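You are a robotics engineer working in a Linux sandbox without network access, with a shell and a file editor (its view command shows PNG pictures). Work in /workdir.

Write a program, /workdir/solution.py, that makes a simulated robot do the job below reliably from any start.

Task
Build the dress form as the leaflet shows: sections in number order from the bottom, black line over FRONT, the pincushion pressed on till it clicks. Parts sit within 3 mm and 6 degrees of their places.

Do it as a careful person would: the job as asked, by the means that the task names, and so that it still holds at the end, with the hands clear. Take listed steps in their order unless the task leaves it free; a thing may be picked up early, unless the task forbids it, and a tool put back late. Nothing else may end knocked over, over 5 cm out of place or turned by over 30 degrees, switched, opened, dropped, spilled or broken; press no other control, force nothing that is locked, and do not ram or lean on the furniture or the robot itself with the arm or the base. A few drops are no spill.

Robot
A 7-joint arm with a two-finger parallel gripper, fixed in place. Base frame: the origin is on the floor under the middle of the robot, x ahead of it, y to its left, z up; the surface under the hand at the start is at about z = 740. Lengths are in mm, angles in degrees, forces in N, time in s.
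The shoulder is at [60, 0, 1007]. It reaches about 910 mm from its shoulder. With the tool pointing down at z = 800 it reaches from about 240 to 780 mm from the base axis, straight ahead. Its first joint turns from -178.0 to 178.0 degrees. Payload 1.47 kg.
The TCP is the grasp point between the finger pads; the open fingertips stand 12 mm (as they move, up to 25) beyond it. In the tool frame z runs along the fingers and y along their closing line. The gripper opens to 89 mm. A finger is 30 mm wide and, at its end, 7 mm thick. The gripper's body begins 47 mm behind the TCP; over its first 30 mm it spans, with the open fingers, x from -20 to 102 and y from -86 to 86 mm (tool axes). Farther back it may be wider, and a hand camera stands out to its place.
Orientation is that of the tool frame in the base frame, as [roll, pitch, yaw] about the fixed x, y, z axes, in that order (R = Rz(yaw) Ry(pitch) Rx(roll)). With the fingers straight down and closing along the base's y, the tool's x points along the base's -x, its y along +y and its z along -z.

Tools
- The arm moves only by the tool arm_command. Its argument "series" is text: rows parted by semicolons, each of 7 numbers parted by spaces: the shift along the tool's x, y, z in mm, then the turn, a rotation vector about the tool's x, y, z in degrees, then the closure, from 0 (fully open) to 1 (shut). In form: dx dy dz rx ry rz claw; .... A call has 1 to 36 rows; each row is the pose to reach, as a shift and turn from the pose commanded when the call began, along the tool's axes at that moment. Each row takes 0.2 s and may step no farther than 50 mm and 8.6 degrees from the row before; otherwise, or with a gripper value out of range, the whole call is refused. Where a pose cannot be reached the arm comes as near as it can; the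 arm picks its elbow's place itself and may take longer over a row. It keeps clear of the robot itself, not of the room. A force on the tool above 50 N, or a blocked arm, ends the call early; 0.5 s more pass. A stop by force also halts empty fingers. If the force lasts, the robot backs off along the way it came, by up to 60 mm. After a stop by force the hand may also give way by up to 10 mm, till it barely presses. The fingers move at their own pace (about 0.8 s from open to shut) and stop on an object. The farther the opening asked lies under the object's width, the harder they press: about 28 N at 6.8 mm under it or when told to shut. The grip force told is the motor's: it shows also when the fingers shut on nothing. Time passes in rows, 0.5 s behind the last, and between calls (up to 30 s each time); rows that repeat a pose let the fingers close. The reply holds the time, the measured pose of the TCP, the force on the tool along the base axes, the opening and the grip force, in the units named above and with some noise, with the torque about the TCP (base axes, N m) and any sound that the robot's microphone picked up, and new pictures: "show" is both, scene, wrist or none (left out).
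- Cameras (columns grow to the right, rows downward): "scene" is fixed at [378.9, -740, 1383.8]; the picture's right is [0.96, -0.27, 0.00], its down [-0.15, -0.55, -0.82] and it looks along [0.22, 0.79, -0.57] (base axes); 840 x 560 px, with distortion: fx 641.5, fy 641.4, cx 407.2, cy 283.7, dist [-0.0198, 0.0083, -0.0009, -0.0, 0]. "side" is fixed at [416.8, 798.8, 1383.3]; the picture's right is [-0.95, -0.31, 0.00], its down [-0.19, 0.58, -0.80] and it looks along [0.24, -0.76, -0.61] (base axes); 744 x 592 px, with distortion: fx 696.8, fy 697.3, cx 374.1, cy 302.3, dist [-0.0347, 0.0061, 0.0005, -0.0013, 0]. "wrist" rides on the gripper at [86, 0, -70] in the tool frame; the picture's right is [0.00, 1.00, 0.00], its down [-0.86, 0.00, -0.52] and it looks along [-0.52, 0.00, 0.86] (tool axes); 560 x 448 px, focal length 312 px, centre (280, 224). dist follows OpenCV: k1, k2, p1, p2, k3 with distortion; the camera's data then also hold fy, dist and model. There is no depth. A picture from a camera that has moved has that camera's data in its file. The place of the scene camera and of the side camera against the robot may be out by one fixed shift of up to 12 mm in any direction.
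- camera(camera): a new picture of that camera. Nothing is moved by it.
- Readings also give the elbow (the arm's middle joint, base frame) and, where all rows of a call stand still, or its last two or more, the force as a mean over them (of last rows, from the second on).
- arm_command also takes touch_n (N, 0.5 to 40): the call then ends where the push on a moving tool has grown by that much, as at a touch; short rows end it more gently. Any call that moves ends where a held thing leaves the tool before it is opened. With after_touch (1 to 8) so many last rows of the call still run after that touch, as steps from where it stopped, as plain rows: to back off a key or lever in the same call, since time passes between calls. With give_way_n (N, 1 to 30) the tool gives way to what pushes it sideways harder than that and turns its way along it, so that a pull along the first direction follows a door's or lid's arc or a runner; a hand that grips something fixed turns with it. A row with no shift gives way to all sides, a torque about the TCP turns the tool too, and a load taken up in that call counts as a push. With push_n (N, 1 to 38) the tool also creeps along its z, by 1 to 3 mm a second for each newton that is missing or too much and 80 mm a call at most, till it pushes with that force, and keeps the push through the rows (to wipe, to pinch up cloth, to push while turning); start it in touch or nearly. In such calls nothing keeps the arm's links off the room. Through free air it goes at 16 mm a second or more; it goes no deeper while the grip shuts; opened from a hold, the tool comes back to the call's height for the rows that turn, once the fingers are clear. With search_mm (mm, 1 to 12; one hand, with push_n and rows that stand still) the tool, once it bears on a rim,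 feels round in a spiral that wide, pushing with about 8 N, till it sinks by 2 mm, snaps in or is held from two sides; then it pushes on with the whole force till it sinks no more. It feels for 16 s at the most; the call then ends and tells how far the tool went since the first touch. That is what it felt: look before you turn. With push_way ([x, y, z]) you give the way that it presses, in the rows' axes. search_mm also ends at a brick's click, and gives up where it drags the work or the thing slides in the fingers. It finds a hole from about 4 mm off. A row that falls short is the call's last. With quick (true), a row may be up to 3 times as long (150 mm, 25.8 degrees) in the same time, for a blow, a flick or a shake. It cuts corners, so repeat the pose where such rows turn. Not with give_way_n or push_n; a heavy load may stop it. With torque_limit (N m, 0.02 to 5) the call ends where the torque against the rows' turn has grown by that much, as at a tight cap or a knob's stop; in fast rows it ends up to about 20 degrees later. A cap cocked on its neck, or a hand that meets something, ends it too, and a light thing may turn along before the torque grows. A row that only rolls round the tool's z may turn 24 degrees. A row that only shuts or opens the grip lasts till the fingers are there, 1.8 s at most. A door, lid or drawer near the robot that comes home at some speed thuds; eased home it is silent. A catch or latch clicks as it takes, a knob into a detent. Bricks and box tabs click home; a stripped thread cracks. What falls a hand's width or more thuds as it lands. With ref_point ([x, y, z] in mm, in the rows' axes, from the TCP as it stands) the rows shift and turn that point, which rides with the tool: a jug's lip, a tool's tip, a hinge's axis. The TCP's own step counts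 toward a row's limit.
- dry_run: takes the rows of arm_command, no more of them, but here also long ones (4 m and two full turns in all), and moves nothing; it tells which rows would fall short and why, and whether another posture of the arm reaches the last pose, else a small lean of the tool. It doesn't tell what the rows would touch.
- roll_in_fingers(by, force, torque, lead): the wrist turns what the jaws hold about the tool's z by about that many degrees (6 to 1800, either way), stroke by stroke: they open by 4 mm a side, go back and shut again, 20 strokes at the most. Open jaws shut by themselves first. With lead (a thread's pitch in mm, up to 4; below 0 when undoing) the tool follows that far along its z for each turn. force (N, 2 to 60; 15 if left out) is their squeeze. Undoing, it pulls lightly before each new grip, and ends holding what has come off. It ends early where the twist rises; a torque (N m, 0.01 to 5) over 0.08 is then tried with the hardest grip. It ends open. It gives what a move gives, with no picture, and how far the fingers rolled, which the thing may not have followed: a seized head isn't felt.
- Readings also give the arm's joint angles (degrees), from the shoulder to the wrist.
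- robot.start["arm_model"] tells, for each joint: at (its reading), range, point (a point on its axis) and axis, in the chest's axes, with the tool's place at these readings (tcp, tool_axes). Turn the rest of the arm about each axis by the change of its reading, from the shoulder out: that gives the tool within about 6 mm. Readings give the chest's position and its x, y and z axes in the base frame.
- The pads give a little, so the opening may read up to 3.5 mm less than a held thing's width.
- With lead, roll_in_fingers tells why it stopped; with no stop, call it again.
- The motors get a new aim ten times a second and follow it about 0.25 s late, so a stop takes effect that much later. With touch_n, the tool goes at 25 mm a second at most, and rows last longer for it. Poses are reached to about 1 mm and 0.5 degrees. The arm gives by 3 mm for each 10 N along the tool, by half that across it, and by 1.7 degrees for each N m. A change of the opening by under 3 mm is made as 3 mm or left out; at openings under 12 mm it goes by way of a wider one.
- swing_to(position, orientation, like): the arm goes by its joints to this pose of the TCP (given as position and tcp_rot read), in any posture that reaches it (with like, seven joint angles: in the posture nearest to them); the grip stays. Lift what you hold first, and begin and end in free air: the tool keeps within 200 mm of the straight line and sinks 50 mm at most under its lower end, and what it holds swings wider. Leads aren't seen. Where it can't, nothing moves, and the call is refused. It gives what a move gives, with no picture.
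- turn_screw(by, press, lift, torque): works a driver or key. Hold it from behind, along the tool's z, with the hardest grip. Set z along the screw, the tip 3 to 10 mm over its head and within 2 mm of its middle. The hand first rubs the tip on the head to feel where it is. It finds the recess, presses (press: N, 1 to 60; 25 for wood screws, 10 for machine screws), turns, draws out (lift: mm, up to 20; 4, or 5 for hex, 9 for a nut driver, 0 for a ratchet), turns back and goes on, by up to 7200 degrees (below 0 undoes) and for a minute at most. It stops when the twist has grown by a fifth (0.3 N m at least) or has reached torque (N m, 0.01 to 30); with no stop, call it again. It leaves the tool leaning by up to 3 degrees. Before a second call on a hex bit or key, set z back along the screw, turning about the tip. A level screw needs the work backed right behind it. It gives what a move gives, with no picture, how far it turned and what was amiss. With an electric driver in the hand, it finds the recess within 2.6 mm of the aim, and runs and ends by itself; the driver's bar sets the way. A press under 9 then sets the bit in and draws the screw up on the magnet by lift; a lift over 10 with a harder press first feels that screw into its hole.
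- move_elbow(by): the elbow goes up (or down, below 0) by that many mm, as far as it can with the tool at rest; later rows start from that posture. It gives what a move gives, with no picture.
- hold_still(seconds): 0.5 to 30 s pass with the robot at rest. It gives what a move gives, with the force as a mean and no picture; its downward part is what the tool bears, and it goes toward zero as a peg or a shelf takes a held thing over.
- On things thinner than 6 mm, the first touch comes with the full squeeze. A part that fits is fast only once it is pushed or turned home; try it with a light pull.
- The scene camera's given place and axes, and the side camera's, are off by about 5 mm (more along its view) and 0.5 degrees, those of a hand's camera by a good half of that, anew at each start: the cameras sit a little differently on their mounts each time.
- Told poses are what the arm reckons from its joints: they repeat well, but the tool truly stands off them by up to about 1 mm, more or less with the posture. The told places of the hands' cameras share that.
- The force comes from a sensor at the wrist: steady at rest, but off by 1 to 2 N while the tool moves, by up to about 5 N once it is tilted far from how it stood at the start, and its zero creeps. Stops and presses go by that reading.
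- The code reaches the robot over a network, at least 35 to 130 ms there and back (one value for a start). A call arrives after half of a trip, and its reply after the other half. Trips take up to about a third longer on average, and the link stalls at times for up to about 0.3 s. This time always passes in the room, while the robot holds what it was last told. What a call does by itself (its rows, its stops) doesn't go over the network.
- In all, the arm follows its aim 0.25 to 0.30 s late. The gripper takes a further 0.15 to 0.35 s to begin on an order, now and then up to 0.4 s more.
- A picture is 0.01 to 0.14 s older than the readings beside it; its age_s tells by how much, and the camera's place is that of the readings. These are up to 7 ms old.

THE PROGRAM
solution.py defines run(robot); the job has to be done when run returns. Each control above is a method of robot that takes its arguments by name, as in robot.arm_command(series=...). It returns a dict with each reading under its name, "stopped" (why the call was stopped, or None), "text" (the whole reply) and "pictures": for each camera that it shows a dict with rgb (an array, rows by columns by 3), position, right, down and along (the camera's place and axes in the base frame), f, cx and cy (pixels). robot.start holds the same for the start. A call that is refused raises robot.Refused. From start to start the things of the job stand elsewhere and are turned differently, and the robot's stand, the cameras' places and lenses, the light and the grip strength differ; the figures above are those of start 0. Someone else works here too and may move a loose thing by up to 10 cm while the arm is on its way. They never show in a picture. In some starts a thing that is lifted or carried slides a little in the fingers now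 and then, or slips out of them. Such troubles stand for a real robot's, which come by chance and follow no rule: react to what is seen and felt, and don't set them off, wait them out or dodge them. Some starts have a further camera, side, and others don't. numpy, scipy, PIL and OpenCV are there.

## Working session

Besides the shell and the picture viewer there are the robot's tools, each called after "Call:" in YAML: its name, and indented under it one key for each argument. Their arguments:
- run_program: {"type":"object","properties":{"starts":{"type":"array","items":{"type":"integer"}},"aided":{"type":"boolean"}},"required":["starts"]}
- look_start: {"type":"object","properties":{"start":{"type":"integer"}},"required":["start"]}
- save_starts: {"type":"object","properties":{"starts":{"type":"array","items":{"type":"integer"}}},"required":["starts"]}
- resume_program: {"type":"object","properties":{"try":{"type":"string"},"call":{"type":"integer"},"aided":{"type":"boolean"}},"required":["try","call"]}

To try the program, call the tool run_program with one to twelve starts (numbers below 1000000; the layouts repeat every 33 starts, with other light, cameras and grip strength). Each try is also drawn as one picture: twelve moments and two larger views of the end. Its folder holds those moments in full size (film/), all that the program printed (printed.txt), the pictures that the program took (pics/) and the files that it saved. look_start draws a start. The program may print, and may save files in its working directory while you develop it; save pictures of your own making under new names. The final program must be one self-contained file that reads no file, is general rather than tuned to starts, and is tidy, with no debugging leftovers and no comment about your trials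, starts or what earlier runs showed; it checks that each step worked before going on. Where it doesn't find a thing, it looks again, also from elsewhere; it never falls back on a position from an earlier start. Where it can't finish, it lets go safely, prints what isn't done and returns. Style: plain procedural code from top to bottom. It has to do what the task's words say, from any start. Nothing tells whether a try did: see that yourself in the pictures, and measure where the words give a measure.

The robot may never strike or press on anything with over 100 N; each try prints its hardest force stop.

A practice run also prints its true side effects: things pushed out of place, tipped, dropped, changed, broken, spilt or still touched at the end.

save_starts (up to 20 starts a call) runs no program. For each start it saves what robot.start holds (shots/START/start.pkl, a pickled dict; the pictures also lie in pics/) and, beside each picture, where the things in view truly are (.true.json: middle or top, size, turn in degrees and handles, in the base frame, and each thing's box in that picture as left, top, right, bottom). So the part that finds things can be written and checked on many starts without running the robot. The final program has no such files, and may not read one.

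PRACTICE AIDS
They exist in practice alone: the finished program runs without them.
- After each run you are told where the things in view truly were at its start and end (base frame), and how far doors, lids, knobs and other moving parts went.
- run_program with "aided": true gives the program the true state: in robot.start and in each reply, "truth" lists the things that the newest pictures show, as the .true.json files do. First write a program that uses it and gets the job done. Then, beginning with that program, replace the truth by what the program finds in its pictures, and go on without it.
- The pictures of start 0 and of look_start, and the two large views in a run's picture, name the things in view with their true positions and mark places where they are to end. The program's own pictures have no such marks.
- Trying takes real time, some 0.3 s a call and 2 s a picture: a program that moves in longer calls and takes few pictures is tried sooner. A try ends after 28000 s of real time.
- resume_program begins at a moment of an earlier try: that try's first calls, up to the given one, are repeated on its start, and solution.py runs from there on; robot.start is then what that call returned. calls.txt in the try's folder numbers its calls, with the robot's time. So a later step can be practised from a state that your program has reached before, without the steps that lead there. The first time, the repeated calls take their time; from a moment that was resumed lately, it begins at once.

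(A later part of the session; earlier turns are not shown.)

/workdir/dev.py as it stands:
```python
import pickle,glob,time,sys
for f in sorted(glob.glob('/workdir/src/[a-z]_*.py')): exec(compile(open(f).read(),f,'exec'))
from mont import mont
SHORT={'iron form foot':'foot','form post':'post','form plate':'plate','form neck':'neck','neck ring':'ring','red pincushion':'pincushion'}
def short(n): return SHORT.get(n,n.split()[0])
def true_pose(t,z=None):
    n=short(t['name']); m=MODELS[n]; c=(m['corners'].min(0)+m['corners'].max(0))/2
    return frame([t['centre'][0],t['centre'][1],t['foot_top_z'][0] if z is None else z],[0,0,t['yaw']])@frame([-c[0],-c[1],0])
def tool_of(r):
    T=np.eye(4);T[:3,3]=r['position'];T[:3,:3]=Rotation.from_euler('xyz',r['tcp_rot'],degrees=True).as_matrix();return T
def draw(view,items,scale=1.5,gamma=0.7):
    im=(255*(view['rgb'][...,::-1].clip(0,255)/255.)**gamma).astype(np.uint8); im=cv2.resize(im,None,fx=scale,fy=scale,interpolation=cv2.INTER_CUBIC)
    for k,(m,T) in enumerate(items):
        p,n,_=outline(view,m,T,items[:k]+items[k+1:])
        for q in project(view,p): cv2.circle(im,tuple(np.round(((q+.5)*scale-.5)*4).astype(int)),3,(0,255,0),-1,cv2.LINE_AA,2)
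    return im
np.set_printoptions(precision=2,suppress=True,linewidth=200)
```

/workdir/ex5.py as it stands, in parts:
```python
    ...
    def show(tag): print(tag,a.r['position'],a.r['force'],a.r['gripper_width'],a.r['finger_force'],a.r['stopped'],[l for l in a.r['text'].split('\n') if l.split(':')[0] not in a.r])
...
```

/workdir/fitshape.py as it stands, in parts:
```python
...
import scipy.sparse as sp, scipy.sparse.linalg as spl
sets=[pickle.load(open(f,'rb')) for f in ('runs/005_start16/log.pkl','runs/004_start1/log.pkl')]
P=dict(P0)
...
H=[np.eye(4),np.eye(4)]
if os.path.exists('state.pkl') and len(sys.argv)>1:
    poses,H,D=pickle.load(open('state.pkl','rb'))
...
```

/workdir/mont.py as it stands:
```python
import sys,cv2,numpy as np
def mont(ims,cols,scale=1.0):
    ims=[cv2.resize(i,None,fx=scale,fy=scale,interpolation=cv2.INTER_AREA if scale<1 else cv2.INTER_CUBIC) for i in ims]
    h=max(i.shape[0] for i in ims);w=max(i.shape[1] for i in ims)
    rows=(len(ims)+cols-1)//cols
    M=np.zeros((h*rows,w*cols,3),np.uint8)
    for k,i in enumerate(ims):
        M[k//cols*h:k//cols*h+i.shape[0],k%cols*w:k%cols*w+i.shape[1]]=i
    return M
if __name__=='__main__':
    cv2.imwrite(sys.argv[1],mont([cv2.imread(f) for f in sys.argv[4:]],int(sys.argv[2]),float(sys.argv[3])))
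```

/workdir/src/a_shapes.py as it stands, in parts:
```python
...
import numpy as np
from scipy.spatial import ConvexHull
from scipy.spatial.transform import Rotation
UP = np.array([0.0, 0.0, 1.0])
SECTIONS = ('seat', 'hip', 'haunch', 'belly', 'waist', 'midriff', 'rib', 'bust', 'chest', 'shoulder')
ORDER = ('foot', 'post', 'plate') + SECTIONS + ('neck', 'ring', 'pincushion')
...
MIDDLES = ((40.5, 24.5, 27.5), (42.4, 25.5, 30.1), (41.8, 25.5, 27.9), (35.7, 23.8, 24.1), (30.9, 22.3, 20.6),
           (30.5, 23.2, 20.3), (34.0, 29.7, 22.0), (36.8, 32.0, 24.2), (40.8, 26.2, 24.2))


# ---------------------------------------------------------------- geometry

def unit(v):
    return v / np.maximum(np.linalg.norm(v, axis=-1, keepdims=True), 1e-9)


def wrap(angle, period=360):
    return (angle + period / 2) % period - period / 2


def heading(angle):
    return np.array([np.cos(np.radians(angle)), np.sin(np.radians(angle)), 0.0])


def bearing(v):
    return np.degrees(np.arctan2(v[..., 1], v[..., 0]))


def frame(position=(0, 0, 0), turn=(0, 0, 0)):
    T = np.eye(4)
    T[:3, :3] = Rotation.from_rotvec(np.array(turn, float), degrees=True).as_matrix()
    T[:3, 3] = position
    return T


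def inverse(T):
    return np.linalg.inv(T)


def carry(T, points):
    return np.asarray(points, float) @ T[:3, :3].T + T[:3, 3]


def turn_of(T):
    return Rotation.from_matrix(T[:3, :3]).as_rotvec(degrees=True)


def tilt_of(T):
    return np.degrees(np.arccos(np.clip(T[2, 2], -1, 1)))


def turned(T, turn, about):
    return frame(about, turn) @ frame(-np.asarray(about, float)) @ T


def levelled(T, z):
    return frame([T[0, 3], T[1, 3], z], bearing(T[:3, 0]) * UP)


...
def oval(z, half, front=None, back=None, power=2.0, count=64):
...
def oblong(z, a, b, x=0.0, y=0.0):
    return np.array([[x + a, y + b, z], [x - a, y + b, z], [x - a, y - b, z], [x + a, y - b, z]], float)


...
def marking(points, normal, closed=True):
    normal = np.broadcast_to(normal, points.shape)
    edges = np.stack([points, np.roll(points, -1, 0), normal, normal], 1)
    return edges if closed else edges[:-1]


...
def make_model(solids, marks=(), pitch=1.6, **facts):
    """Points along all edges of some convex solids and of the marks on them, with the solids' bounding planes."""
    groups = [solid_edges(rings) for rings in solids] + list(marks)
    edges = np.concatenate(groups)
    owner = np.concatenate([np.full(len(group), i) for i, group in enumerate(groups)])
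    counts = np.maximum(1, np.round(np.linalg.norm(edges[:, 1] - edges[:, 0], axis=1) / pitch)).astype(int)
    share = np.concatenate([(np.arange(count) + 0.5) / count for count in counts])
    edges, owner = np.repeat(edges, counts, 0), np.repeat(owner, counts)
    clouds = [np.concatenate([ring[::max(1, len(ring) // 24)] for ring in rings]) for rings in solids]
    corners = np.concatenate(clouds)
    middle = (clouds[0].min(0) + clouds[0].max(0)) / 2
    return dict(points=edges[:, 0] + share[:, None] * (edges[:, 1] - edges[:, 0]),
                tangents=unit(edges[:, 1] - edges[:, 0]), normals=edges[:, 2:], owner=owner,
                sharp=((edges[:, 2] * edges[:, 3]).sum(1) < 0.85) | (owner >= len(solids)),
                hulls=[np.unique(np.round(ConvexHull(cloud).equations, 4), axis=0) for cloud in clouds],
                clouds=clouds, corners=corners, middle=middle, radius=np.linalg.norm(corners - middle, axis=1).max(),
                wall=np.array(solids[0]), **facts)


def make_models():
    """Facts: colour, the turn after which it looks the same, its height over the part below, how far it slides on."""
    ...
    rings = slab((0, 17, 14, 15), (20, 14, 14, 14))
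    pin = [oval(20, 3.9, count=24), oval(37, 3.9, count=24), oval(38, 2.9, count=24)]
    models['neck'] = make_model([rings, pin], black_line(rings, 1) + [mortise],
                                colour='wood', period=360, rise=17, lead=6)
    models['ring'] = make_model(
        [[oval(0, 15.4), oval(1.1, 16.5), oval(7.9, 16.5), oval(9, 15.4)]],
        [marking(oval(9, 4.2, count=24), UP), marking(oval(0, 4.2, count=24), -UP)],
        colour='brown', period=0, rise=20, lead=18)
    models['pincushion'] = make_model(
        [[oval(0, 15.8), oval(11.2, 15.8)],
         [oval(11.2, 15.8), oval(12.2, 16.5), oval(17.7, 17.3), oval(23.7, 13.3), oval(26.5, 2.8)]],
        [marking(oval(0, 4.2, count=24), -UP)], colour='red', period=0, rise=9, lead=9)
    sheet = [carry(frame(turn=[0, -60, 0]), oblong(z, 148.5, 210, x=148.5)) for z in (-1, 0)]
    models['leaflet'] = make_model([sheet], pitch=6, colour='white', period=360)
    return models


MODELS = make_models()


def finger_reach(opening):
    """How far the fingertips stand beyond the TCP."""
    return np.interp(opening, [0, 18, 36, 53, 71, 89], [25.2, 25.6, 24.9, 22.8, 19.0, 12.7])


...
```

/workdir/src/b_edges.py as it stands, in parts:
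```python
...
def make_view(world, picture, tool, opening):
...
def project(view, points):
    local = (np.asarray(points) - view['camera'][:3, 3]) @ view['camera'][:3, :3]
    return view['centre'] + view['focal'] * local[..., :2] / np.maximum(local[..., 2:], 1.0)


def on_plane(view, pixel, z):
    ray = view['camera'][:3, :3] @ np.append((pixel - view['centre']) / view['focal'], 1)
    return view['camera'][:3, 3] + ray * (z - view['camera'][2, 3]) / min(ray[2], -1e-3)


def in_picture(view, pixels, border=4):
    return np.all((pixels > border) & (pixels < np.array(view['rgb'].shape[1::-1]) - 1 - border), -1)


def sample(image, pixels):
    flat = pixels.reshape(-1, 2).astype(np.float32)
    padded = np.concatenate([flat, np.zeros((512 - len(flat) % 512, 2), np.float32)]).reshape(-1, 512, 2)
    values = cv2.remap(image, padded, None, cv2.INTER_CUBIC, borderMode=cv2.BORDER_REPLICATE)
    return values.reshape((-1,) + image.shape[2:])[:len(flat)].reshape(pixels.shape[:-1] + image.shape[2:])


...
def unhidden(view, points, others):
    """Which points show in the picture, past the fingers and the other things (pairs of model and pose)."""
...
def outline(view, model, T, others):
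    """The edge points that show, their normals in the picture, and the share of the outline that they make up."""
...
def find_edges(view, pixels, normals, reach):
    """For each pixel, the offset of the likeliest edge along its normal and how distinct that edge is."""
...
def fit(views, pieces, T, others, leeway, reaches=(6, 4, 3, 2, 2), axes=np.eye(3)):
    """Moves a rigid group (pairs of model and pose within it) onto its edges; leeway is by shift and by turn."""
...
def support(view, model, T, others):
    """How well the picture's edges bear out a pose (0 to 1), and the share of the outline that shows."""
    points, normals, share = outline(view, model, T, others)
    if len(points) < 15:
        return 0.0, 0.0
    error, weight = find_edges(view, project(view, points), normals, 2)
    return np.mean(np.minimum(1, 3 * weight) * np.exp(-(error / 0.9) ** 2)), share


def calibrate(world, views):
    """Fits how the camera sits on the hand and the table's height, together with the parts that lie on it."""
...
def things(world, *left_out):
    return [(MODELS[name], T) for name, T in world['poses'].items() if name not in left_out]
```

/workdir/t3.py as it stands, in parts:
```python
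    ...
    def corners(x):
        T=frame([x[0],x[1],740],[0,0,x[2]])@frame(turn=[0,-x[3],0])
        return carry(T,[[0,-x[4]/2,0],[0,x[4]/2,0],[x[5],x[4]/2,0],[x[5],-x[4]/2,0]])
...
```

```bash
cd /workdir/src && python3 - <<'E'
s=open('a_shapes.py').read()
s=s.replace('''           (30.5, 23.2, 20.3), (34.0, 29.7, 22.0), (36.8, 32.0, 24.2), (40.8, 26.2, 24.2))
''','''           (30.5, 23.2, 20.3), (34.0, 29.7, 22.0), (36.8, 32.0, 24.2), (40.8, 26.2, 24.2))
# Each section's tenon against the wood beside it: logarithms of red over green, green over blue, and brightness.
TENON_COLOURS = np.array([(0.94, -0.16, -0.63), (0.36, 0.37, -0.23), (0.0, 0.73, -0.08), (-0.64, 0.26, -0.47),
                          (-1.09, -0.37, -0.1), (-0.52, -0.78, -0.36), (0.31, -0.95, -0.44), (0.22, -0.43, 0.18),
                          (-0.14, -0.29, 0.38), (-0.1, -0.25, -0.52)])

# How far a fit may move a pose, by shift and by turn.
ON_TABLE = (20, 20, 0.05, 0.05, 0.05, 20)
LOOSE = (8, 8, 3, 8, 8, 12)
''')
open('a_shapes.py','w').write(s)
E
cat > c_find.py <<'E'


# ---------------------------------------------------------------- finding the parts

def over_table(points):
    return (points[..., 0] > 240) & (points[..., 0] < 960) & (points[..., 1] > -560) & (points[..., 1] < 490)


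def colours(world, view):
    """Each pixel's colour against the table's: logarithms of red over green, green over blue, and brightness."""
    if 'colours' not in view:
        mix = np.array([[1, -1, 0], [0, 1, -1], [1 / 3, 1 / 3, 1 / 3]], np.float32)
        logs = np.log(cv2.GaussianBlur(view['rgb'], (0, 0), 0.8) + 4) @ mix.T
        pixels = np.mgrid[8:logs.shape[1]:16, 8:logs.shape[0]:16].reshape(2, -1).T
        points = on_plane(view, pixels, world['table'])
        bare = over_table(points) & unhidden(view, points, things(world))
        values = sample(logs, pixels[bare] if bare.sum() > 20 else pixels)
        warmth = values[:, 0] + values[:, 1]
        view['colours'] = logs - np.median(values[warmth <= np.percentile(warmth, 70)], 0)
    return view['colours']


def colour_mask(world, view, colour):
    """The pixels of one of the parts' colours, with enclosed spots such as digits and tenons filled in."""
    if colour not in view:
        red, yellow, light = np.moveaxis(colours(world, view), 2, 0)
        warmth, balance = red + yellow, yellow - red
        mask = {'wood': (warmth > 0.24) & (balance > 0.03),
                'brown': (red > 0.11) & (red < 0.9) & (balance < -0.07),
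                'red': (red > 0.8) | ((warmth > 0.8) & (light < 0.2)),
                'black': (red > 0.035) & (warmth < 0.36) & (balance > -0.1) & (light < -0.9 + 3.5 * warmth)}[colour]
        mask = cv2.morphologyEx(mask.astype(np.uint8), cv2.MORPH_CLOSE, np.ones((3, 3), np.uint8))
        borders, family = cv2.findContours(mask, cv2.RETR_CCOMP, cv2.CHAIN_APPROX_SIMPLE)
        for i, border in enumerate(borders):
            parent = family[0, i, 3]
            if parent >= 0 and cv2.contourArea(border) < 0.4 * cv2.contourArea(borders[parent]):
                cv2.fillPoly(mask, [border], 1)
        view[colour] = mask > 0
    return view[colour]


def paint(canvas, view, placed, corner=0, scale=1.0):
    for model, T in placed:
        for cloud in model['clouds']:
            pixels = np.clip((project(view, carry(T, cloud)) - corner) * scale, -3000, 3000)
            cv2.fillConvexPoly(canvas, cv2.convexHull(np.round(pixels * 8).astype(np.int32)), 1, shift=3)
    return canvas


def covered(view, placed, grow=0):
    mask = paint(np.zeros(view['rgb'].shape[:2], np.uint8), view, placed)
    return cv2.dilate(mask, np.ones((2 * grow + 1, 2 * grow + 1), np.uint8)) > 0


def tenon_match(world, view, name, T, others):
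    """How well the tenon's colour suits the section (0 to 1); a middling value where it does not show."""
    points = carry(T, np.r_[oblong(23, 6.5, 2), oval(17, 14, 10.5, count=16)])
    if unit(view['camera'][:3, 3] - points[0]) @ T[:3, 2] < 0.35 or not unhidden(view, points, others).all():
        return 0.85
    values = sample(colours(world, view), project(view, points))
    colour = np.median(values[:4], 0) - np.median(values[4:], 0)
    strength = np.clip(TENON_COLOURS @ colour / np.square(TENON_COLOURS).sum(1), 0.6, 1.4)
    distance = np.linalg.norm((colour - strength[:, None] * TENON_COLOURS) * [1, 1, 0.6], axis=1)
    return np.exp(-((distance[SECTIONS.index(name)] - distance.min()) / 0.3) ** 2)


def judge(world, view, name, T):
    """How well a picture bears out a part's pose by edges and colours (0 to 1), and the share of it that shows."""
    model, others = MODELS[name], things(world, name)
    edges, share = support(view, model, T, others)
    if share < 0.3:
        return 0.0, 0.0
    free = ~covered(view, others + [(view['fingers'], view['tool'])], 1)
    inside = covered(view, [(model, T)])
    rim = covered(view, [(model, T)], 5) & ~covered(view, [(model, T)], 3)
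    mask = colour_mask(world, view, model['colour'])
    fill = ((mask & inside & free).sum() + 1) / ((inside & free).sum() + 1)
    spill = (mask & rim & free).sum() / ((rim & free).sum() + 1)
    tenon = tenon_match(world, view, name, T, others) if name in SECTIONS else 1.0
    return edges * min(1.0, fill / 0.8) * (1 - 0.5 * spill) * tenon, share


def verdict(world, views, name, T):
    scores, shares = np.array([judge(world, view, name, T) for view in views]).T
    return (scores * shares ** 2).sum() / max((shares ** 2).sum(), 1e-6)


def resting_turns(name, any_way):
    """Turns that a part may lie in, upright or any way up."""
    period = MODELS[name]['period']
    tilts = [frame()]
    for tilt in range(30, 181, 30) if any_way else ():
        count = max(1, round(period / 40 * np.sin(np.radians(tilt))))
        tilts += [frame(turn=[0, tilt, 0]) @ frame(turn=k * period / count * UP) for k in range(count)]
    return [frame(turn=yaw * UP) @ tilt for i, tilt in enumerate(tilts) for yaw in range(0, 360 if i else period or 1, 15)]


def guesses(world, view, name, seed, evidence, any_way):
    """The poses near a seed pixel whose silhouettes cover the evidence best."""
    model = MODELS[name]
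    distance = np.linalg.norm(on_plane(view, seed, world['table'] + model['middle'][2]) - view['camera'][:3, 3])
    scale = min(1.0, 24 * distance / (model['radius'] * view['focal']))
    half = int(1.5 * scale * model['radius'] * view['focal'] / distance) + 3
    slack = half // 3
    warp = np.c_[scale * np.eye(2), half + slack - scale * seed]
    window = cv2.warpAffine(evidence, warp, (2 * (half + slack),) * 2)
    found = []
    for turn in resting_turns(name, any_way):
        T = turn @ frame(-model['middle'])
        height = world['table'] - carry(T, model['corners'])[:, 2].min()
        shape = paint(np.zeros((2 * half,) * 2, np.uint8), view, [(model, frame(on_plane(view, seed, height)) @ T)],
                      seed - half / scale, scale)
        pattern = 2 * shape.astype(np.float32) - cv2.dilate(shape, np.ones((3, 3), np.uint8))
        _, score, _, at = cv2.minMaxLoc(cv2.matchTemplate(window, pattern, cv2.TM_CCORR))
        found.append((score, frame(on_plane(view, seed + (np.array(at) - slack) / scale, height)) @ T))
    found.sort(key=lambda pair: -pair[0])
    return [T for _, T in found[:30 if any_way else 4]]


def settled(world, name, T):
    """A pose the right way up for parts with two like ends, and level where it lies flat on the table."""
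    if name in ('post', 'ring') and T[2, 2] < -0.5:
        T = T @ turned(np.eye(4), [180, 0, 0], MODELS[name]['middle'])
    return levelled(T, world['table']) if tilt_of(T) < 5 and abs(T[2, 3] - world['table']) < 4 else T


def discover(world, view, any_way=False):
    """Tries the parts whose places are not known on every unexplained patch of their colour."""
    for colour in ('wood', 'red', 'black', 'brown'):
        tried = np.zeros(view['rgb'].shape[:2], np.uint8)
        for _ in range(16):
            names = [name for name in ORDER if name not in world['poses'] and MODELS[name]['colour'] == colour]
            if not names:
                break
            free = ~covered(view, things(world) + [(view['fingers'], view['tool'])], 2)
            mask = colour_mask(world, view, colour) & free
            depth = cv2.distanceTransform(np.pad(mask, 1).astype(np.uint8), cv2.DIST_L2, 3)[1:-1, 1:-1]
            depth = cv2.GaussianBlur(depth, (0, 0), 2) * (1 - tried)
            if depth.max() < (12 if colour == 'black' else 3.5):
                break
            seed = np.array(np.unravel_index(depth.argmax(), depth.shape)[::-1], float)
            cv2.circle(tried, tuple(seed.astype(int)), int(2 * depth.max()), 1, -1)
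            if not over_table(on_plane(view, seed, world['table'])):
                continue
            evidence = (2 * mask.astype(np.float32) - 1) * free
            best = (0.5, None, None)
            for name in names:
                leeway = LOOSE if any_way else (10, 10, 3, 0.3, 0.3, 15)
                for T in guesses(world, view, name, seed, evidence, any_way):
                    T = fit([view], [(MODELS[name], np.eye(4))], T, things(world), leeway, (4, 3, 2, 2))
                    score, share = judge(world, view, name, T)
                    if share > 0.75 and score > best[0]:
                        best = (score, name, T)
            if best[1]:
                world['poses'][best[1]] = best[2]


def find_leaflet(world, views):
    """Searches for the pale sheet's border, which has paper just inside it and none just outside."""
    lean = frame(turn=[0, -60, 0])
    border = [(0, y, 1, 0) for y in np.linspace(-200, 200, 14)]
    border += [(x, side * 210, 0, -side) for x in np.linspace(15, 150, 7) for side in (-1, 1)]
    border = np.array(border)
    probes = np.array([carry(lean, np.c_[border[:, :2] + way * border[:, 2:], np.zeros(len(border))]) for way in (7, -7)])
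    places = np.mgrid[680:960:5, -280:281:7, 0:1].reshape(3, -1).T + world['table'] * UP
    best = (0, None)
    for yaw in (-6, -3, 0, 3, 6):
        score = np.zeros(len(places))
        for view in views:
            red, yellow, light = np.moveaxis(colours(world, view), 2, 0)
            paper = np.clip((red + yellow) / 0.15, 0, 1) * (red + yellow < 0.45) + np.clip(light / 0.3, -0.5, 1)
            pixels = project(view, places[:, None, None] + carry(frame(turn=yaw * UP), probes))
            seen = in_picture(view, pixels).all(1)
            pixels = pixels.astype(int) * seen[:, None, :, None]
            values = paper[pixels[..., 1], pixels[..., 0]]
            score += (values[:, 0] - values[:, 1]).sum(1)
        if score.max() > best[0]:
            best = (score.max(), frame(places[score.argmax()], yaw * UP))
    if best[0] > 12:
        world['poses']['leaflet'] = fit(views, [(MODELS['leaflet'], np.eye(4))], best[1], [], (5, 5, 0.1, 0.1, 0.1, 2))
E
python3 - <<'E'
s=open('/workdir/src/b_edges.py').read()
s=s.replace('''def on_plane(view, pixel, z):
    ray = view['camera'][:3, :3] @ np.append((pixel - view['centre']) / view['focal'], 1)
    return view['camera'][:3, 3] + ray * (z - view['camera'][2, 3]) / min(ray[2], -1e-3)
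''','''def on_plane(view, pixels, z):
    camera = view['camera']
    rays = (pixels - view['centre']) / view['focal'] @ camera[:3, :2].T + camera[:3, 2]
    return camera[:3, 3] + rays * (z - camera[2, 3]) / np.minimum(rays[..., 2:], -1e-3)
''')
open('/workdir/src/b_edges.py','w').write(s)
E
cd /workdir; cat > t7.py <<'E'
from dev import *
cal=pickle.load(open('cal.pkl','rb'))
ims=[]
for f,wt in list(cal.items())[int(sys.argv[1]):int(sys.argv[2])]:
    log,T,st=pickle.load(open(f,'rb')); t0=time.time()
    w=dict(mount=np.eye(4),table=740.,poses={})
    views=[make_view(w,pic,tool_of(r),r['gripper_width']) for tag,r,pic,tr in log]
    find_leaflet(w,views[4:8]); t1=time.time()
    for v in views[:8]: discover(w,v)
    t2=time.time()
    L=w['poses'].get('leaflet'); s='%s %.1f %.1f leaf %s'%(f[5:16],t1-t0,t2-t1,None if L is None else np.r_[L[:2,3],bearing(L[:3,0])].round())
    for n in ORDER:
        if n not in w['poses']: s+=' MISS:'+n; continue
        d=inverse(wt['poses'][n])@w['poses'][n]; per=MODELS[n]['period']; a=wrap(bearing(d[:3,0]),per) if per else 0
        if np.linalg.norm(d[:2,3])>6 or abs(a)>6: s+=' %s(%.0f,%.0f)'%(n,np.linalg.norm(d[:2,3]),a)
    print(s)
    calibrate(w,views); print('    ',w['mount'][:3,3]-wt['mount'][:3,3],' '.join('%s %.2f'%(n[:4],verdict(w,views,n,w['poses'][n])) for n in ORDER if n in w['poses']))
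E
python3 t7.py 0 6 > o1.txt & python3 t7.py 6 12 > o2.txt; wait; cat o1.txt o2.txt
```

```text
007_start0/ 0.6 14.8 leaf [836.  31.   0.]
     [-0.01  0.03 -0.  ] foot 0.73 post 0.65 plat 0.73 seat 0.68 hip 0.75 haun 0.72 bell 0.73 wais 0.66 midr 0.63 rib 0.64 bust 0.73 ches 0.71 shou 0.68 neck 0.75 ring 0.66 pinc 0.46
007_start7/ 0.6 14.2 leaf [774.  99.   1.] neck(2,-180) MISS:pincushion
     [ 0.01  0.03 -0.01] foot 0.75 post 0.78 plat 0.69 seat 0.66 hip 0.73 haun 0.71 bell 0.73 wais 0.67 midr 0.67 rib 0.71 bust 0.66 ches 0.71 shou 0.72 neck 0.71 ring 0.67
008_start10 0.4 17.4 leaf [784. -43.  -3.] neck(4,-178)
     [-0.01 -0.01  0.  ] foot 0.80 post 0.68 plat 0.71 seat 0.74 hip 0.73 haun 0.73 bell 0.77 wais 0.66 midr 0.68 rib 0.68 bust 0.73 ches 0.72 shou 0.69 neck 0.78 ring 0.73 pinc 0.49
008_start11 0.5 12.7 leaf [786. -72.   1.] post(6,3)
     [ 0.06  0.03 -0.02] foot 0.74 post 0.60 plat 0.70 seat 0.69 hip 0.69 haun 0.71 bell 0.76 wais 0.69 midr 0.61 rib 0.68 bust 0.71 ches 0.66 shou 0.75 neck 0.82 ring 0.67 pinc 0.48
008_start13 0.5 15.6 leaf [787. -55.   1.]
     [0. 0. 0.] foot 0.82 post 0.70 plat 0.75 seat 0.74 hip 0.83 haun 0.79 bell 0.78 wais 0.75 midr 0.72 rib 0.72 bust 0.77 ches 0.74 shou 0.75 neck 0.84 ring 0.76 pinc 0.48
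008_start17 0.3 16.4 leaf [ 788. -121.    0.] MISS:haunch
     [-0.01 -0.01  0.01] foot 0.82 post 0.76 plat 0.78 seat 0.75 hip 0.72 bell 0.80 wais 0.71 midr 0.71 rib 0.73 bust 0.76 ches 0.76 shou 0.74 neck 0.84 ring 0.71 pinc 0.50
008_start19 0.6 15.5 leaf [786. -60.   1.] seat(6,-1) neck(5,22) MISS:pincushion
     [-0.08  0.53  0.11] foot 0.62 post 0.56 plat 0.51 seat 0.53 hip 0.69 haun 0.66 bell 0.60 wais 0.62 midr 0.57 rib 0.57 bust 0.66 ches 0.60 shou 0.61 neck 0.67 ring 0.67
008_start2/ 0.6 14.8 leaf [795. 127.  -0.]
     [-0.    0.01 -0.  ] foot 0.77 post 0.85 plat 0.72 seat 0.81 hip 0.87 haun 0.79 bell 0.78 wais 0.72 midr 0.74 rib 0.76 bust 0.75 ches 0.80 shou 0.80 neck 0.79 ring 0.80 pinc 0.59
008_start3/ 0.5 9.2 leaf [838.  72.  -3.] MISS:pincushion
     [-0.02  0.01 -0.  ] foot 0.80 post 0.73 plat 0.71 seat 0.74 hip 0.76 haun 0.70 bell 0.79 wais 0.74 midr 0.70 rib 0.75 bust 0.75 ches 0.78 shou 0.77 neck 0.81 ring 0.76
008_start4/ 0.5 17.8 leaf [775. -39.   3.] post(6,-1) neck(1,-7) MISS:pincushion
     [0.03 0.   0.05] foot 0.77 post 0.44 plat 0.72 seat 0.67 hip 0.72 haun 0.78 bell 0.74 wais 0.71 midr 0.66 rib 0.69 bust 0.72 ches 0.70 shou 0.70 neck 0.79 ring 0.70
008_start5/ 0.5 11.1 leaf [785. -72.  -0.]
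     [0.01 0.03 0.  ] foot 0.81 post 0.81 plat 0.77 seat 0.72 hip 0.74 haun 0.74 bell 0.80 wais 0.69 midr 0.71 rib 0.73 bust 0.78 ches 0.75 shou 0.78 neck 0.82 ring 0.74 pinc 0.53
008_start8/ 0.5 12.9 leaf [843.  30.   0.]
     [-0.01 -0.01  0.02] foot 0.74 post 0.74 plat 0.73 seat 0.70 hip 0.79 haun 0.77 bell 0.75 wais 0.71 midr 0.71 rib 0.75 bust 0.65 ches 0.71 shou 0.75 neck 0.82 ring 0.78 pinc 0.49
```

```bash
cd /workdir; cat > t8.py <<'E'
from dev import *
log,T=pickle.load(open('runs/004_start1/log.pkl','rb'))
w=dict(mount=np.eye(4),table=740.,poses={short(n):true_pose(t) for n,t in T.items()})
views=[]
for tag,p,r,pic in log:
    tool=tool_of(dict(position=p,tcp_rot=r)) if np.ndim(r)==1 else None
    v=make_view(w,pic,tool,88.7); v['tag']=tag; views.append(v)
poses,H,D=pickle.load(open('state.pkl','rb')); w['mount']=H[1]
for v in views: v['camera']=v['told']@w['mount']
calibrate(w,views[::2]); 
for v in views: v['camera']=v['told']@w['mount']
ims=[]
for n in sys.argv[1:]:
    vs=[v for v in views if v['tag'] in T and short(v['tag'])==n][:4]
    for v in vs:
        P=w['poses'][n]; m=MODELS[n]; c=project(v,carry(P,m['middle'])); s=190/np.abs(project(v,carry(P,m['corners']))-c).max()
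        im=cv2.warpAffine(v['rgb'],np.array([[s,0,200-s*c[0]],[0,s,200-s*c[1]]]),(400,400),flags=cv2.INTER_CUBIC).clip(0,255)
        im=np.ascontiguousarray((255*(im[...,::-1]/255.)**0.7).astype(np.uint8))
        p,nr,_=outline(v,m,P,things(w,n)); e,wt=find_edges(v,project(v,p),nr,2)
        for q,e_,w_ in zip(project(v,p),e,wt): cv2.circle(im,tuple(np.round((200+s*(q-c))*4).astype(int)),6,(0,255,0) if w_>0.1 and abs(e_)<0.7 else (255,0,0),-1,cv2.LINE_AA,2)
        cv2.putText(im,'%.2f'%judge(w,v,n,P)[0],(5,20),0,0.6,(0,255,255),2); ims.append(im)
cv2.imwrite('v/a.png',mont(ims,4))
E
python3 t8.py pincushion midriff post
```

```text
(no output)
```

View /workdir/v/a.png

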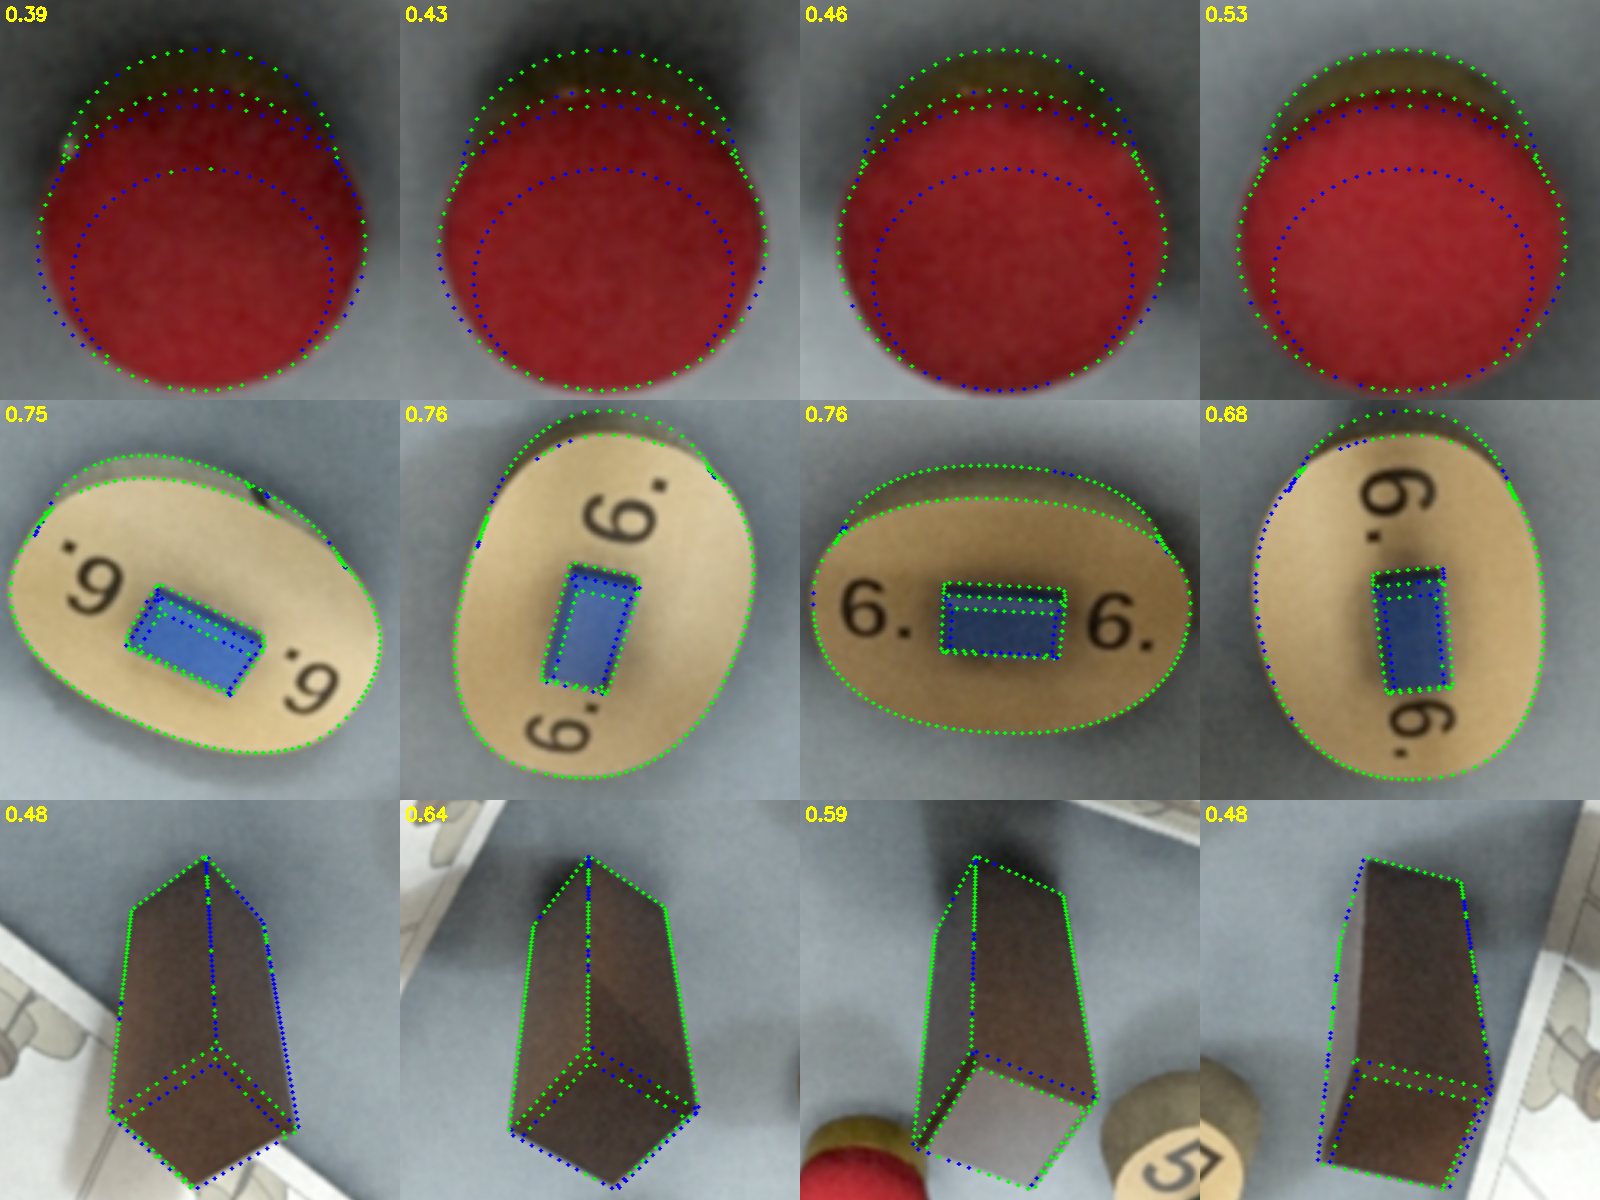

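```bash
cd /workdir; cat > t9.py <<'E'
from dev import *
from scipy.optimize import minimize
poses,H,D=pickle.load(open('state.pkl','rb'))
S=[];k=0
for s,f in enumerate(('runs/005_start16/log.pkl','runs/004_start1/log.pkl')):
    log,T=pickle.load(open(f,'rb')); w=dict(mount=H[s],table=740.,poses={short(n):poses[s,n] for n in T})
    for tag,p,r,pic in log:
        if tag=='red pincushion':
            v=make_view(w,pic,tool_of(dict(position=p,tcp_rot=r)),88.7); v['camera']=v['camera']@D[k]; S.append((w,v))
        k+=1
def mk(x):
    cr,ch,R,z0,top,pw=x
    zs=[ch]+list(z0+(top-z0)*np.sin(np.radians([-8,10,28,46,64,80])))
    return make_model([[oval(0,cr),oval(ch,cr)],[oval(z,R*(1-abs((z-z0)/(top-z0))**pw)**(1/pw)) for z in zs]]),zs
def cost(x):
    m,_=mk(x); c=0
    for w,v in S:
        P=fit([v],[(m,np.eye(4))],w['poses']['pincushion'],[],(.2,.2,.01,.01,.01,.01),(2,))
        p,n,_=outline(v,m,P,[]); e,wt=find_edges(v,project(v,p),n,3); c+=(wt*np.minimum(e*e,2)).sum()/wt.sum()
    return c/len(S)
x=np.array([15.8,11.3,17.3,15.5,26.8,2.0])
r=minimize(cost,x,method='Nelder-Mead',options=dict(maxfev=250,initial_simplex=np.r_[x[None],x+np.diag([.3,.5,.3,1,.5,.2])]))
print(cost(x),r.fun,r.x,len(S)); m,zs=mk(r.x); print([(round(z,1),round(np.abs(m['clouds'][1][np.isclose(m['clouds'][1][:,2],z)][:,0]).max(),1)) for z in zs])
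E
python3 t9.py
```

```text
0.3244192553183835 0.1370587165034412 [15.7  11.77 17.17 15.83 27.21  2.16] 13
[(np.float64(11.8), np.float64(16.3)), (np.float64(14.2), np.float64(17.0)), (np.float64(17.8), np.float64(17.0)), (np.float64(21.2), np.float64(15.5)), (np.float64(24.0), np.float64(12.6)), (np.float64(26.1), np.float64(8.3)), (np.float64(27.0), np.float64(3.5))]
```

```bash
cd /workdir/src && python3 - <<'E'
s=open('a_shapes.py').read()
s=s.replace('''        [[oval(0, 15.8), oval(11.2, 15.8)],
         [oval(11.2, 15.8), oval(12.2, 16.5), oval(17.7, 17.3), oval(23.7, 13.3), oval(26.5, 2.8)]],
        [marking(oval(0, 4.2, count=24), -UP)], colour='red', period=0, rise=9, lead=9)
    sheet = [carry(frame(turn=[0, -60, 0]), oblong(z, 148.5, 210, x=148.5)) for z in (-1, 0)]
    models['leaflet'] = make_model([sheet], pitch=6, colour='white', period=360)
''','''        [[oval(0, 15.8), oval(11.8, 15.8)], [oval(*level) for level in dome]],
        [marking(oval(0, 4.2, count=24), -UP)], colour='red', period=0, rise=9, lead=9)
    sheet = [carry(frame(turn=[0, -60, 0]), oblong(z, 148.5, 210, x=148.5)) for z in (-1, 0)]
    models['leaflet'] = make_model([sheet], pitch=6)
    models['leaflet']['extent'] = (np.r_[sheet[1], oblong(0, 100, 210, x=100)] @ DIRECTIONS.T).max(0)
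''')
s=s.replace('''    models['pincushion'] = make_model(
''','''    dome = ((11.8, 16.4), (14.2, 17.1), (17.8, 17.1), (21.2, 15.6), (24, 12.7), (26.1, 8.4), (27, 3.5))
    models['pincushion'] = make_model(
''')
s=s.replace('''                wall=np.array(solids[0]), **facts)''','''                wall=np.array(solids[0]), extent=(corners @ DIRECTIONS.T).max(0), **facts)''')
s=s.replace('''    middle = (clouds[0].min(0) + clouds[0].max(0)) / 2
''','''    middle = (corners.min(0) + corners.max(0)) / 2
''')
s=s.replace('''MODELS = make_models()
''','''DIRECTIONS = np.array([heading(k * 360 / count) * np.cos(np.radians(rise)) + UP * np.sin(np.radians(rise))
                       for rise, count in ((-90, 1), (-60, 8), (-30, 12), (0, 24), (30, 12), (60, 8), (90, 1))
                       for k in range(count)])
MODELS = make_models()
''')
open('a_shapes.py','w').write(s)
s=open('b_edges.py').read()
s=s.replace("np.minimum(1, 3 * weight)","np.minimum(1, 5 * weight)")
open('b_edges.py','w').write(s)
s=open('c_find.py').read()
s=s.replace('''        found.append((score, frame(on_plane(view, seed + (np.array(at) - slack) / scale, height)) @ T))
    found.sort(key=lambda pair: -pair[0])
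    return [T for _, T in found[:30 if any_way else 4]]
''','''        place = on_plane(view, seed + (np.array(at) - slack) / scale, height)
        found.append((score / scale ** 2, name, frame(place) @ T))
    return sorted(found, key=lambda guess: -guess[0])[:30 if any_way else 4 if model['period'] < 360 else 2]
''')
s=s.replace('''            best = (0.5, None, None)
            for name in names:
                leeway = LOOSE if any_way else (10, 10, 3, 0.3, 0.3, 15)
                for T in guesses(world, view, name, seed, evidence, any_way):
                    T = fit([view], [(MODELS[name], np.eye(4))], T, things(world), leeway, (4, 3, 2, 2))
                    score, share = judge(world, view, name, T)
                    if share > 0.75 and score > best[0]:
                        best = (score, name, T)
''','''            found = [guess for name in names for guess in guesses(world, view, name, seed, evidence, any_way)]
            if not any_way:
                found += [(cover, name, turned(T, 180 * UP, carry(T, MODELS[name]['middle'])))
                          for cover, name, T in found if MODELS[name]['period'] == 360]
            best = (0.5, None, None)
            for cover, name, T in found:
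                if cover < 0.8 * max(guess[0] for guess in found) or outline(view, MODELS[name], T, things(world))[2] < 0.75:
                    continue
                T = fit([view], alone(name), T, things(world), LOOSE if any_way else ROUGHLY_ON_TABLE, (4, 3, 2, 2))
                score = judge(world, view, name, T)[0]
                if score > best[0]:
                    best = (score, name, T)
''')
s=s.replace("[(MODELS['leaflet'], np.eye(4))]","alone('leaflet')")
s=s.replace("[:30 if any_way else 4 if model['period'] < 360 else 2]","[:30 if any_way else 1 if name in SECTIONS else 3]")
open('c_find.py','w').write(s)
s=open('a_shapes.py').read()
s=s.replace('''LOOSE =''','''ROUGHLY_ON_TABLE = (10, 10, 3, 0.3, 0.3, 15)
LOOSE =''')
open('a_shapes.py','w').write(s)
s=open('b_edges.py').read()
s+='''

def alone(name):
    return [(MODELS[name], np.eye(4))]
'''
open('b_edges.py','w').write(s)
E
cat > d_arm.py <<'E'


# ---------------------------------------------------------------- the arm and the room it needs

JOINT_LOW = np.array([-170, -100, -170, 44, -165, 12, -167])
JOINT_HIGH = np.array([170, 110, 170, 157, 165, 165, 167])


def arm_chain(start):
    model, chest = start['arm_model'], np.eye(4)
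    chest[:3, :3], chest[:3, 3] = np.array(start['chest axes']).T, start['chest position']
    tool = frame(model['tcp'], Rotation.from_matrix(np.array(model['tool_axes']).T).as_rotvec(degrees=True))
    return dict(at=np.array(model['at']), points=carry(chest, model['point']),
                axes=unit(np.array(model['axis']) @ chest[:3, :3].T), tool=chest @ tool)


def forward(arm, joints):
    """Tool poses, and a point and the axis of each joint, for rows of joint angles."""
    T = np.tile(np.eye(4), (len(joints), 1, 1))
    points, axes = [], []
    for i, (point, axis) in enumerate(zip(arm['points'], arm['axes'])):
        points.append(T[:, :3, :3] @ point + T[:, :3, 3])
        axes.append(T[:, :3, :3] @ axis)
        link = np.tile(np.eye(4), (len(joints), 1, 1))
        link[:, :3, :3] = Rotation.from_rotvec(np.outer(joints[:, i] - arm['at'][i], axis), degrees=True).as_matrix()
        link[:, :3, 3] = point - link[:, :3, :3] @ point
        T = T @ link
    return T @ arm['tool'], np.stack(points, 1), np.stack(axes, 1)


def postures(arm, goals):
    """Joint angles with the elbow up for each tool pose, and which of them keep well within the joints' ranges."""
    goals = np.reshape(goals, (-1, 4, 4))
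    joints = np.tile([0.0, 20, 0, 100, 0, 60, 0], (len(goals), 1))
    joints[:, 0] = bearing(goals[:, :3, 3] - 220 * goals[:, :3, 2] - arm['points'][0])
    joints[:, 6] = joints[:, 0] - bearing(goals[:, :3, 1]) - 90
    moving = [0, 1, 3, 4, 5, 6]
    for _ in range(16):
        tools, points, axes = forward(arm, joints)
        turn = Rotation.from_matrix(goals[:, :3, :3] @ tools[:, :3, :3].transpose(0, 2, 1)).as_rotvec()
        error = np.c_[goals[:, :3, 3] - tools[:, :3, 3], 200 * turn]
        rates = np.concatenate([np.cross(axes, tools[:, None, :3, 3] - points), 200 * axes], 2)[:, moving]
        step = np.degrees(np.linalg.solve(rates @ rates.transpose(0, 2, 1) + 25 * np.eye(6), rates @ error[..., None]))[..., 0]
        joints[:, moving] += step * np.minimum(1, 20 / (np.abs(step).max(1, keepdims=True) + 1e-9))
    joints = wrap(joints)
    return joints, (np.linalg.norm(error, axis=1) < 0.5) & np.all((joints > JOINT_LOW) & (joints < JOINT_HIGH), 1)


def hand_balls(opening, load=None):
    """Balls (x, y, z, radius in the tool frame) that enclose the hand, the camera and what the hand holds."""
    tip, inner = finger_reach(opening), opening / 2
    balls = []
    for side in (-1, 1):
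        balls += [(x, side * (inner + 3.5), tip - z, 4) for x in (-12, -4, 4, 12) for z in (4, 14, 26, 38)]
        balls += [(x, side * (inner + 9), tip - z, 8) for x in (-6, 6) for z in (24, 36)]
        balls += [(x, side * (inner + 12 + k * (56 - inner) / 2), (tip - 48) * (1 - k / 2) - 36 * k, 16)
                  for x in (-8, 8) for k in range(3)]
    balls += [(0, y, z, 28) for y in (-58, -30, 0, 30, 58) for z in (-73, -100)]
    balls += [(x, y, z, 26) for x in (50, 84) for y in (-30, 0, 30) for z in (-70, -92)]
    balls += [(0, 0, z, 58) for z in (-125, -160, -200, -240)]
    if load:
        name, offset = load
        balls += [(*corner, 1) for corner in carry(offset, MODELS[name]['corners'][::2 if name in SECTIONS else 1])]
    return np.array(balls, float)


def room(world, joints, balls, obstacles, floor):
    """For rows of joint angles, the least gap between the arm with the hand's balls and the obstacles or a floor."""
    tools, points, axes = forward(world['arm'], joints)
    hand = np.einsum('nij,kj->nki', tools[:, :3, :3], balls[:, :3]) + tools[:, None, :3, 3]
    forearm = points[:, 5:6] - np.arange(0, 360, 40)[:, None] * axes[:, 4:5]
    centres = np.concatenate([hand, forearm, points[:, 3:4]], 1)
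    radii = np.r_[balls[:, 3], 85, 80, [70] * 7, 90]
    gap = (centres[..., 2] - radii).min(1) - floor
    for model, T in obstacles:
        local = carry(inverse(T), centres)
        distance = np.linalg.norm(local - model['middle'], axis=2) - model['radius'] - radii
        near = distance < 40
        distance[near] = (local[near] @ DIRECTIONS.T - model['extent']).max(1) - np.broadcast_to(radii, near.shape)[near]
        gap = np.minimum(gap, distance.min(1))
    return gap


def pointing(position, yaw, lean=0, toward=0):
    """A tool pose with the fingers down, the camera on the side of yaw, and the fingers leaning toward a bearing."""
    return frame(position, lean * heading(toward - 90)) @ frame(turn=yaw * UP) @ frame(turn=[180, 0, 0])


def travel_height(world):
    """The level that all of the hand and its load stay above on their way: over every loose part."""
    return world['table'] + (72 if world['built'] < 2 else 42)


def route(world, goal):
    """Postures that lead to a tool pose, straight in the joints from each to the next, with a load kept low."""
    ends, nodes = (world['tool'], goal), []
    for end in ends:
        outward = bearing(end[:3, 3] - world['arm']['points'][0])
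        shifts = [0 * UP, -300 * heading(outward)] + [170 * heading(outward + 45 * k) for k in range(8)]
        for z in {T[2, 3] for T in ends} | {world['table'] + height for height in (140, 240, 340, 430)}:
            nodes += [frame(shift + (z - end[2, 3]) * UP) @ end for shift in shifts]
    joints, fine = postures(world['arm'], [goal] + nodes)
    if not fine[0]:
        raise RuntimeError('a pose is out of reach')
    joints = np.r_[[world['joints']], joints[fine]]
    balls, floor = hand_balls(world['opening'], world['load']), travel_height(world)
    obstacles = things(world, *world['load'][:1])
    gaps = room(world, joints, balls, obstacles, floor)
    usable = (gaps > 25) | (np.arange(len(gaps)) < 2)
    joints, gaps = joints[usable], gaps[usable]
    places = forward(world['arm'], joints)[0][:, :3, 3]
    heights = (places[:, 2] + places[:, None, 2]) / 2 - floor
    cost = 60 + np.abs(joints - joints[:, None]).max(2)
    cost += np.linalg.norm(places - places[:, None], axis=2) * (1 + heights.clip(0) / (60 if world['load'] else 600))
    passed = set()
    for _ in range(400):
        came_from = dijkstra(cost, indices=0, return_predecessors=True)[1]
        path = [1]
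        while came_from[path[0]] >= 0:
            path.insert(0, came_from[path[0]])
        if path[0] != 0:
            break
        for a, b in zip(path, path[1:]):
            if (a, b) not in passed:
                between = np.linspace(joints[a], joints[b], 4 + int(np.abs(joints[a] - joints[b]).max() / 1.5))
                if room(world, between, balls, obstacles, floor).min() < min(18, gaps[a] - 2, gaps[b] - 2):
                    cost[a, b] = cost[b, a] = 0
                    break
                passed.add((a, b))
        else:
            return joints[path]
    raise RuntimeError('there is no clear way for the arm')


# ---------------------------------------------------------------- moving

def take_reading(world, reply):
    """Notes where the arm is, and notices when a held part is gone."""
    world['reply'], world['opening'] = reply, reply['gripper_width']
    world['joints'] = np.array(reply['joint angles'], float)
    world['tool'] = frame(reply['position'], Rotation.from_euler('xyz', reply['tcp_rot'], degrees=True).as_rotvec(degrees=True))
    if world['load']:
        name, offset = world['load']
        world['poses'][name] = world['tool'] @ offset
        if world['opening'] < world['aim'] + 2:
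            world['load'] = ()
            forget(world, name)
            raise RuntimeError(f'the {name} slipped out of the fingers')


def command(world, shifts, **options):
    """Runs rows of shift and turn in the tool's axes, with the fingers at their aim."""
    claw = np.clip(1 - world['aim'] / 88.8, 0, 1)
    series = '; '.join(' '.join(f'{value:.3f}' for value in (*row, claw)) for row in shifts)
    take_reading(world, world['robot'].arm_command(series=series, **options))
    return world['reply'].get('stopped')


def set_fingers(world, opening):
    world['aim'] = min(opening, 88.8)
    command(world, np.zeros((3, 6)))


def slide(world, goal, step=12.0, **options):
    """Moves the tool straight to a pose; tells whether it got there without a stop."""
    while True:
        way = inverse(world['tool']) @ goal
        whole = np.r_[way[:3, 3], turn_of(way)]
        rows = int(max(np.linalg.norm(whole[:3]) / step, np.linalg.norm(whole[3:]) / 4)) + 1
        if command(world, np.outer(np.arange(1, min(rows, 36) + 1) / rows, whole), **options):
            return False
        left = np.linalg.norm(world['tool'][:3, 3] - goal[:3, 3])
        if rows <= 36 or left > np.linalg.norm(whole[:3]) - 10 * step:
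            return left < 4


def settle(world, goal, tolerance=0.3):
    """Moves to a pose and takes up the joints' slack until the readings agree with it."""
    for _ in range(6):
        if not slide(world, goal):
            raise RuntimeError('the arm fell short of a pose')
        way = inverse(world['tool']) @ goal
        if np.linalg.norm(way[:3, 3]) < tolerance and np.linalg.norm(turn_of(way)) < tolerance:
            break


def travel(world, goal):
    path = route(world, goal)
    for start, end in zip(path, path[1:]):
        for joints in np.linspace(start, end, 2 + int(np.abs(end - start)[:6].max() / 35))[1:]:
            T = forward(world['arm'], joints[None])[0][0]
            angles = Rotation.from_matrix(T[:3, :3]).as_euler('xyz', degrees=True)
            take_reading(world, world['robot'].swing_to(position=T[:3, 3].tolist(), orientation=angles.tolist(),
                                                        like=joints.tolist()))
            if world['reply']['stopped'] or np.abs(world['joints'] - joints).max() > 20:
                raise RuntimeError('the arm was stopped on its way')


def rise(world, height=0):
    """Lifts the hand straight up, by at least that much, until it is over the loose parts."""
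    balls = hand_balls(world['opening'], world['load'])
    lowest = (carry(world['tool'], balls[:, :3])[:, 2] - balls[:, 3]).min()
    lift = max(height, travel_height(world) + 8 - lowest)
    if lift > 2:
        slide(world, frame(lift * UP) @ world['tool'])


def look(world):
    command(world, np.zeros((1, 6)), show='wrist')
    return make_view(world, world['reply']['pictures']['wrist'], world['tool'], world['opening'])
E
sed -i 's/^from scipy.spatial import ConvexHull/from scipy.sparse.csgraph import dijkstra\nfrom scipy.spatial import ConvexHull/' a_shapes.py
cd /workdir; python3 t7.py 0 6 > o1.txt & python3 t7.py 6 12 > o2.txt; wait; cat o1.txt o2.txt | grep -v '^   '; grep '^   ' o2.txt | head -3
```

```text
007_start0/ 0.7 5.7 leaf [836.  31.   0.]
007_start7/ 0.7 6.2 leaf [774.  99.   1.] neck(2,180)
008_start10 0.6 7.8 leaf [784. -43.  -3.]
008_start11 0.4 6.4 leaf [786. -72.   1.] post(6,3) pincushion(6,0)
008_start13 0.6 6.5 leaf [787. -55.   1.] neck(1,-98)
008_start17 0.6 8.2 leaf [ 788. -121.    0.] haunch(1,176)
008_start19 0.7 6.4 leaf [786. -60.   1.] seat(7,-0) neck(5,9)
008_start2/ 0.6 6.4 leaf [795. 127.  -0.]
008_start3/ 0.5 4.7 leaf [838.  72.  -3.] neck(1,6)
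008_start4/ 0.4 7.5 leaf [775. -39.   3.] post(6,-1) neck(1,-7)
008_start5/ 0.5 4.9 leaf [785. -72.  -0.]
008_start8/ 0.6 7.1 leaf [843.  30.   0.]
     [-0.07  0.45  0.09] foot 0.66 post 0.62 plat 0.54 seat 0.55 hip 0.69 haun 0.68 bell 0.63 wais 0.63 midr 0.58 rib 0.59 bust 0.68 ches 0.62 shou 0.68 neck 0.68 ring 0.69 pinc 0.56
     [-0.    0.01  0.  ] foot 0.80 post 0.86 plat 0.82 seat 0.82 hip 0.88 haun 0.80 bell 0.79 wais 0.73 midr 0.75 rib 0.78 bust 0.75 ches 0.82 shou 0.84 neck 0.79 ring 0.81 pinc 0.88
     [ 0.01  0.01 -0.01] foot 0.83 post 0.78 plat 0.75 seat 0.75 hip 0.78 haun 0.71 bell 0.80 wais 0.75 midr 0.71 rib 0.76 bust 0.76 ches 0.79 shou 0.80 neck 0.82 ring 0.77 pinc 0.76
```

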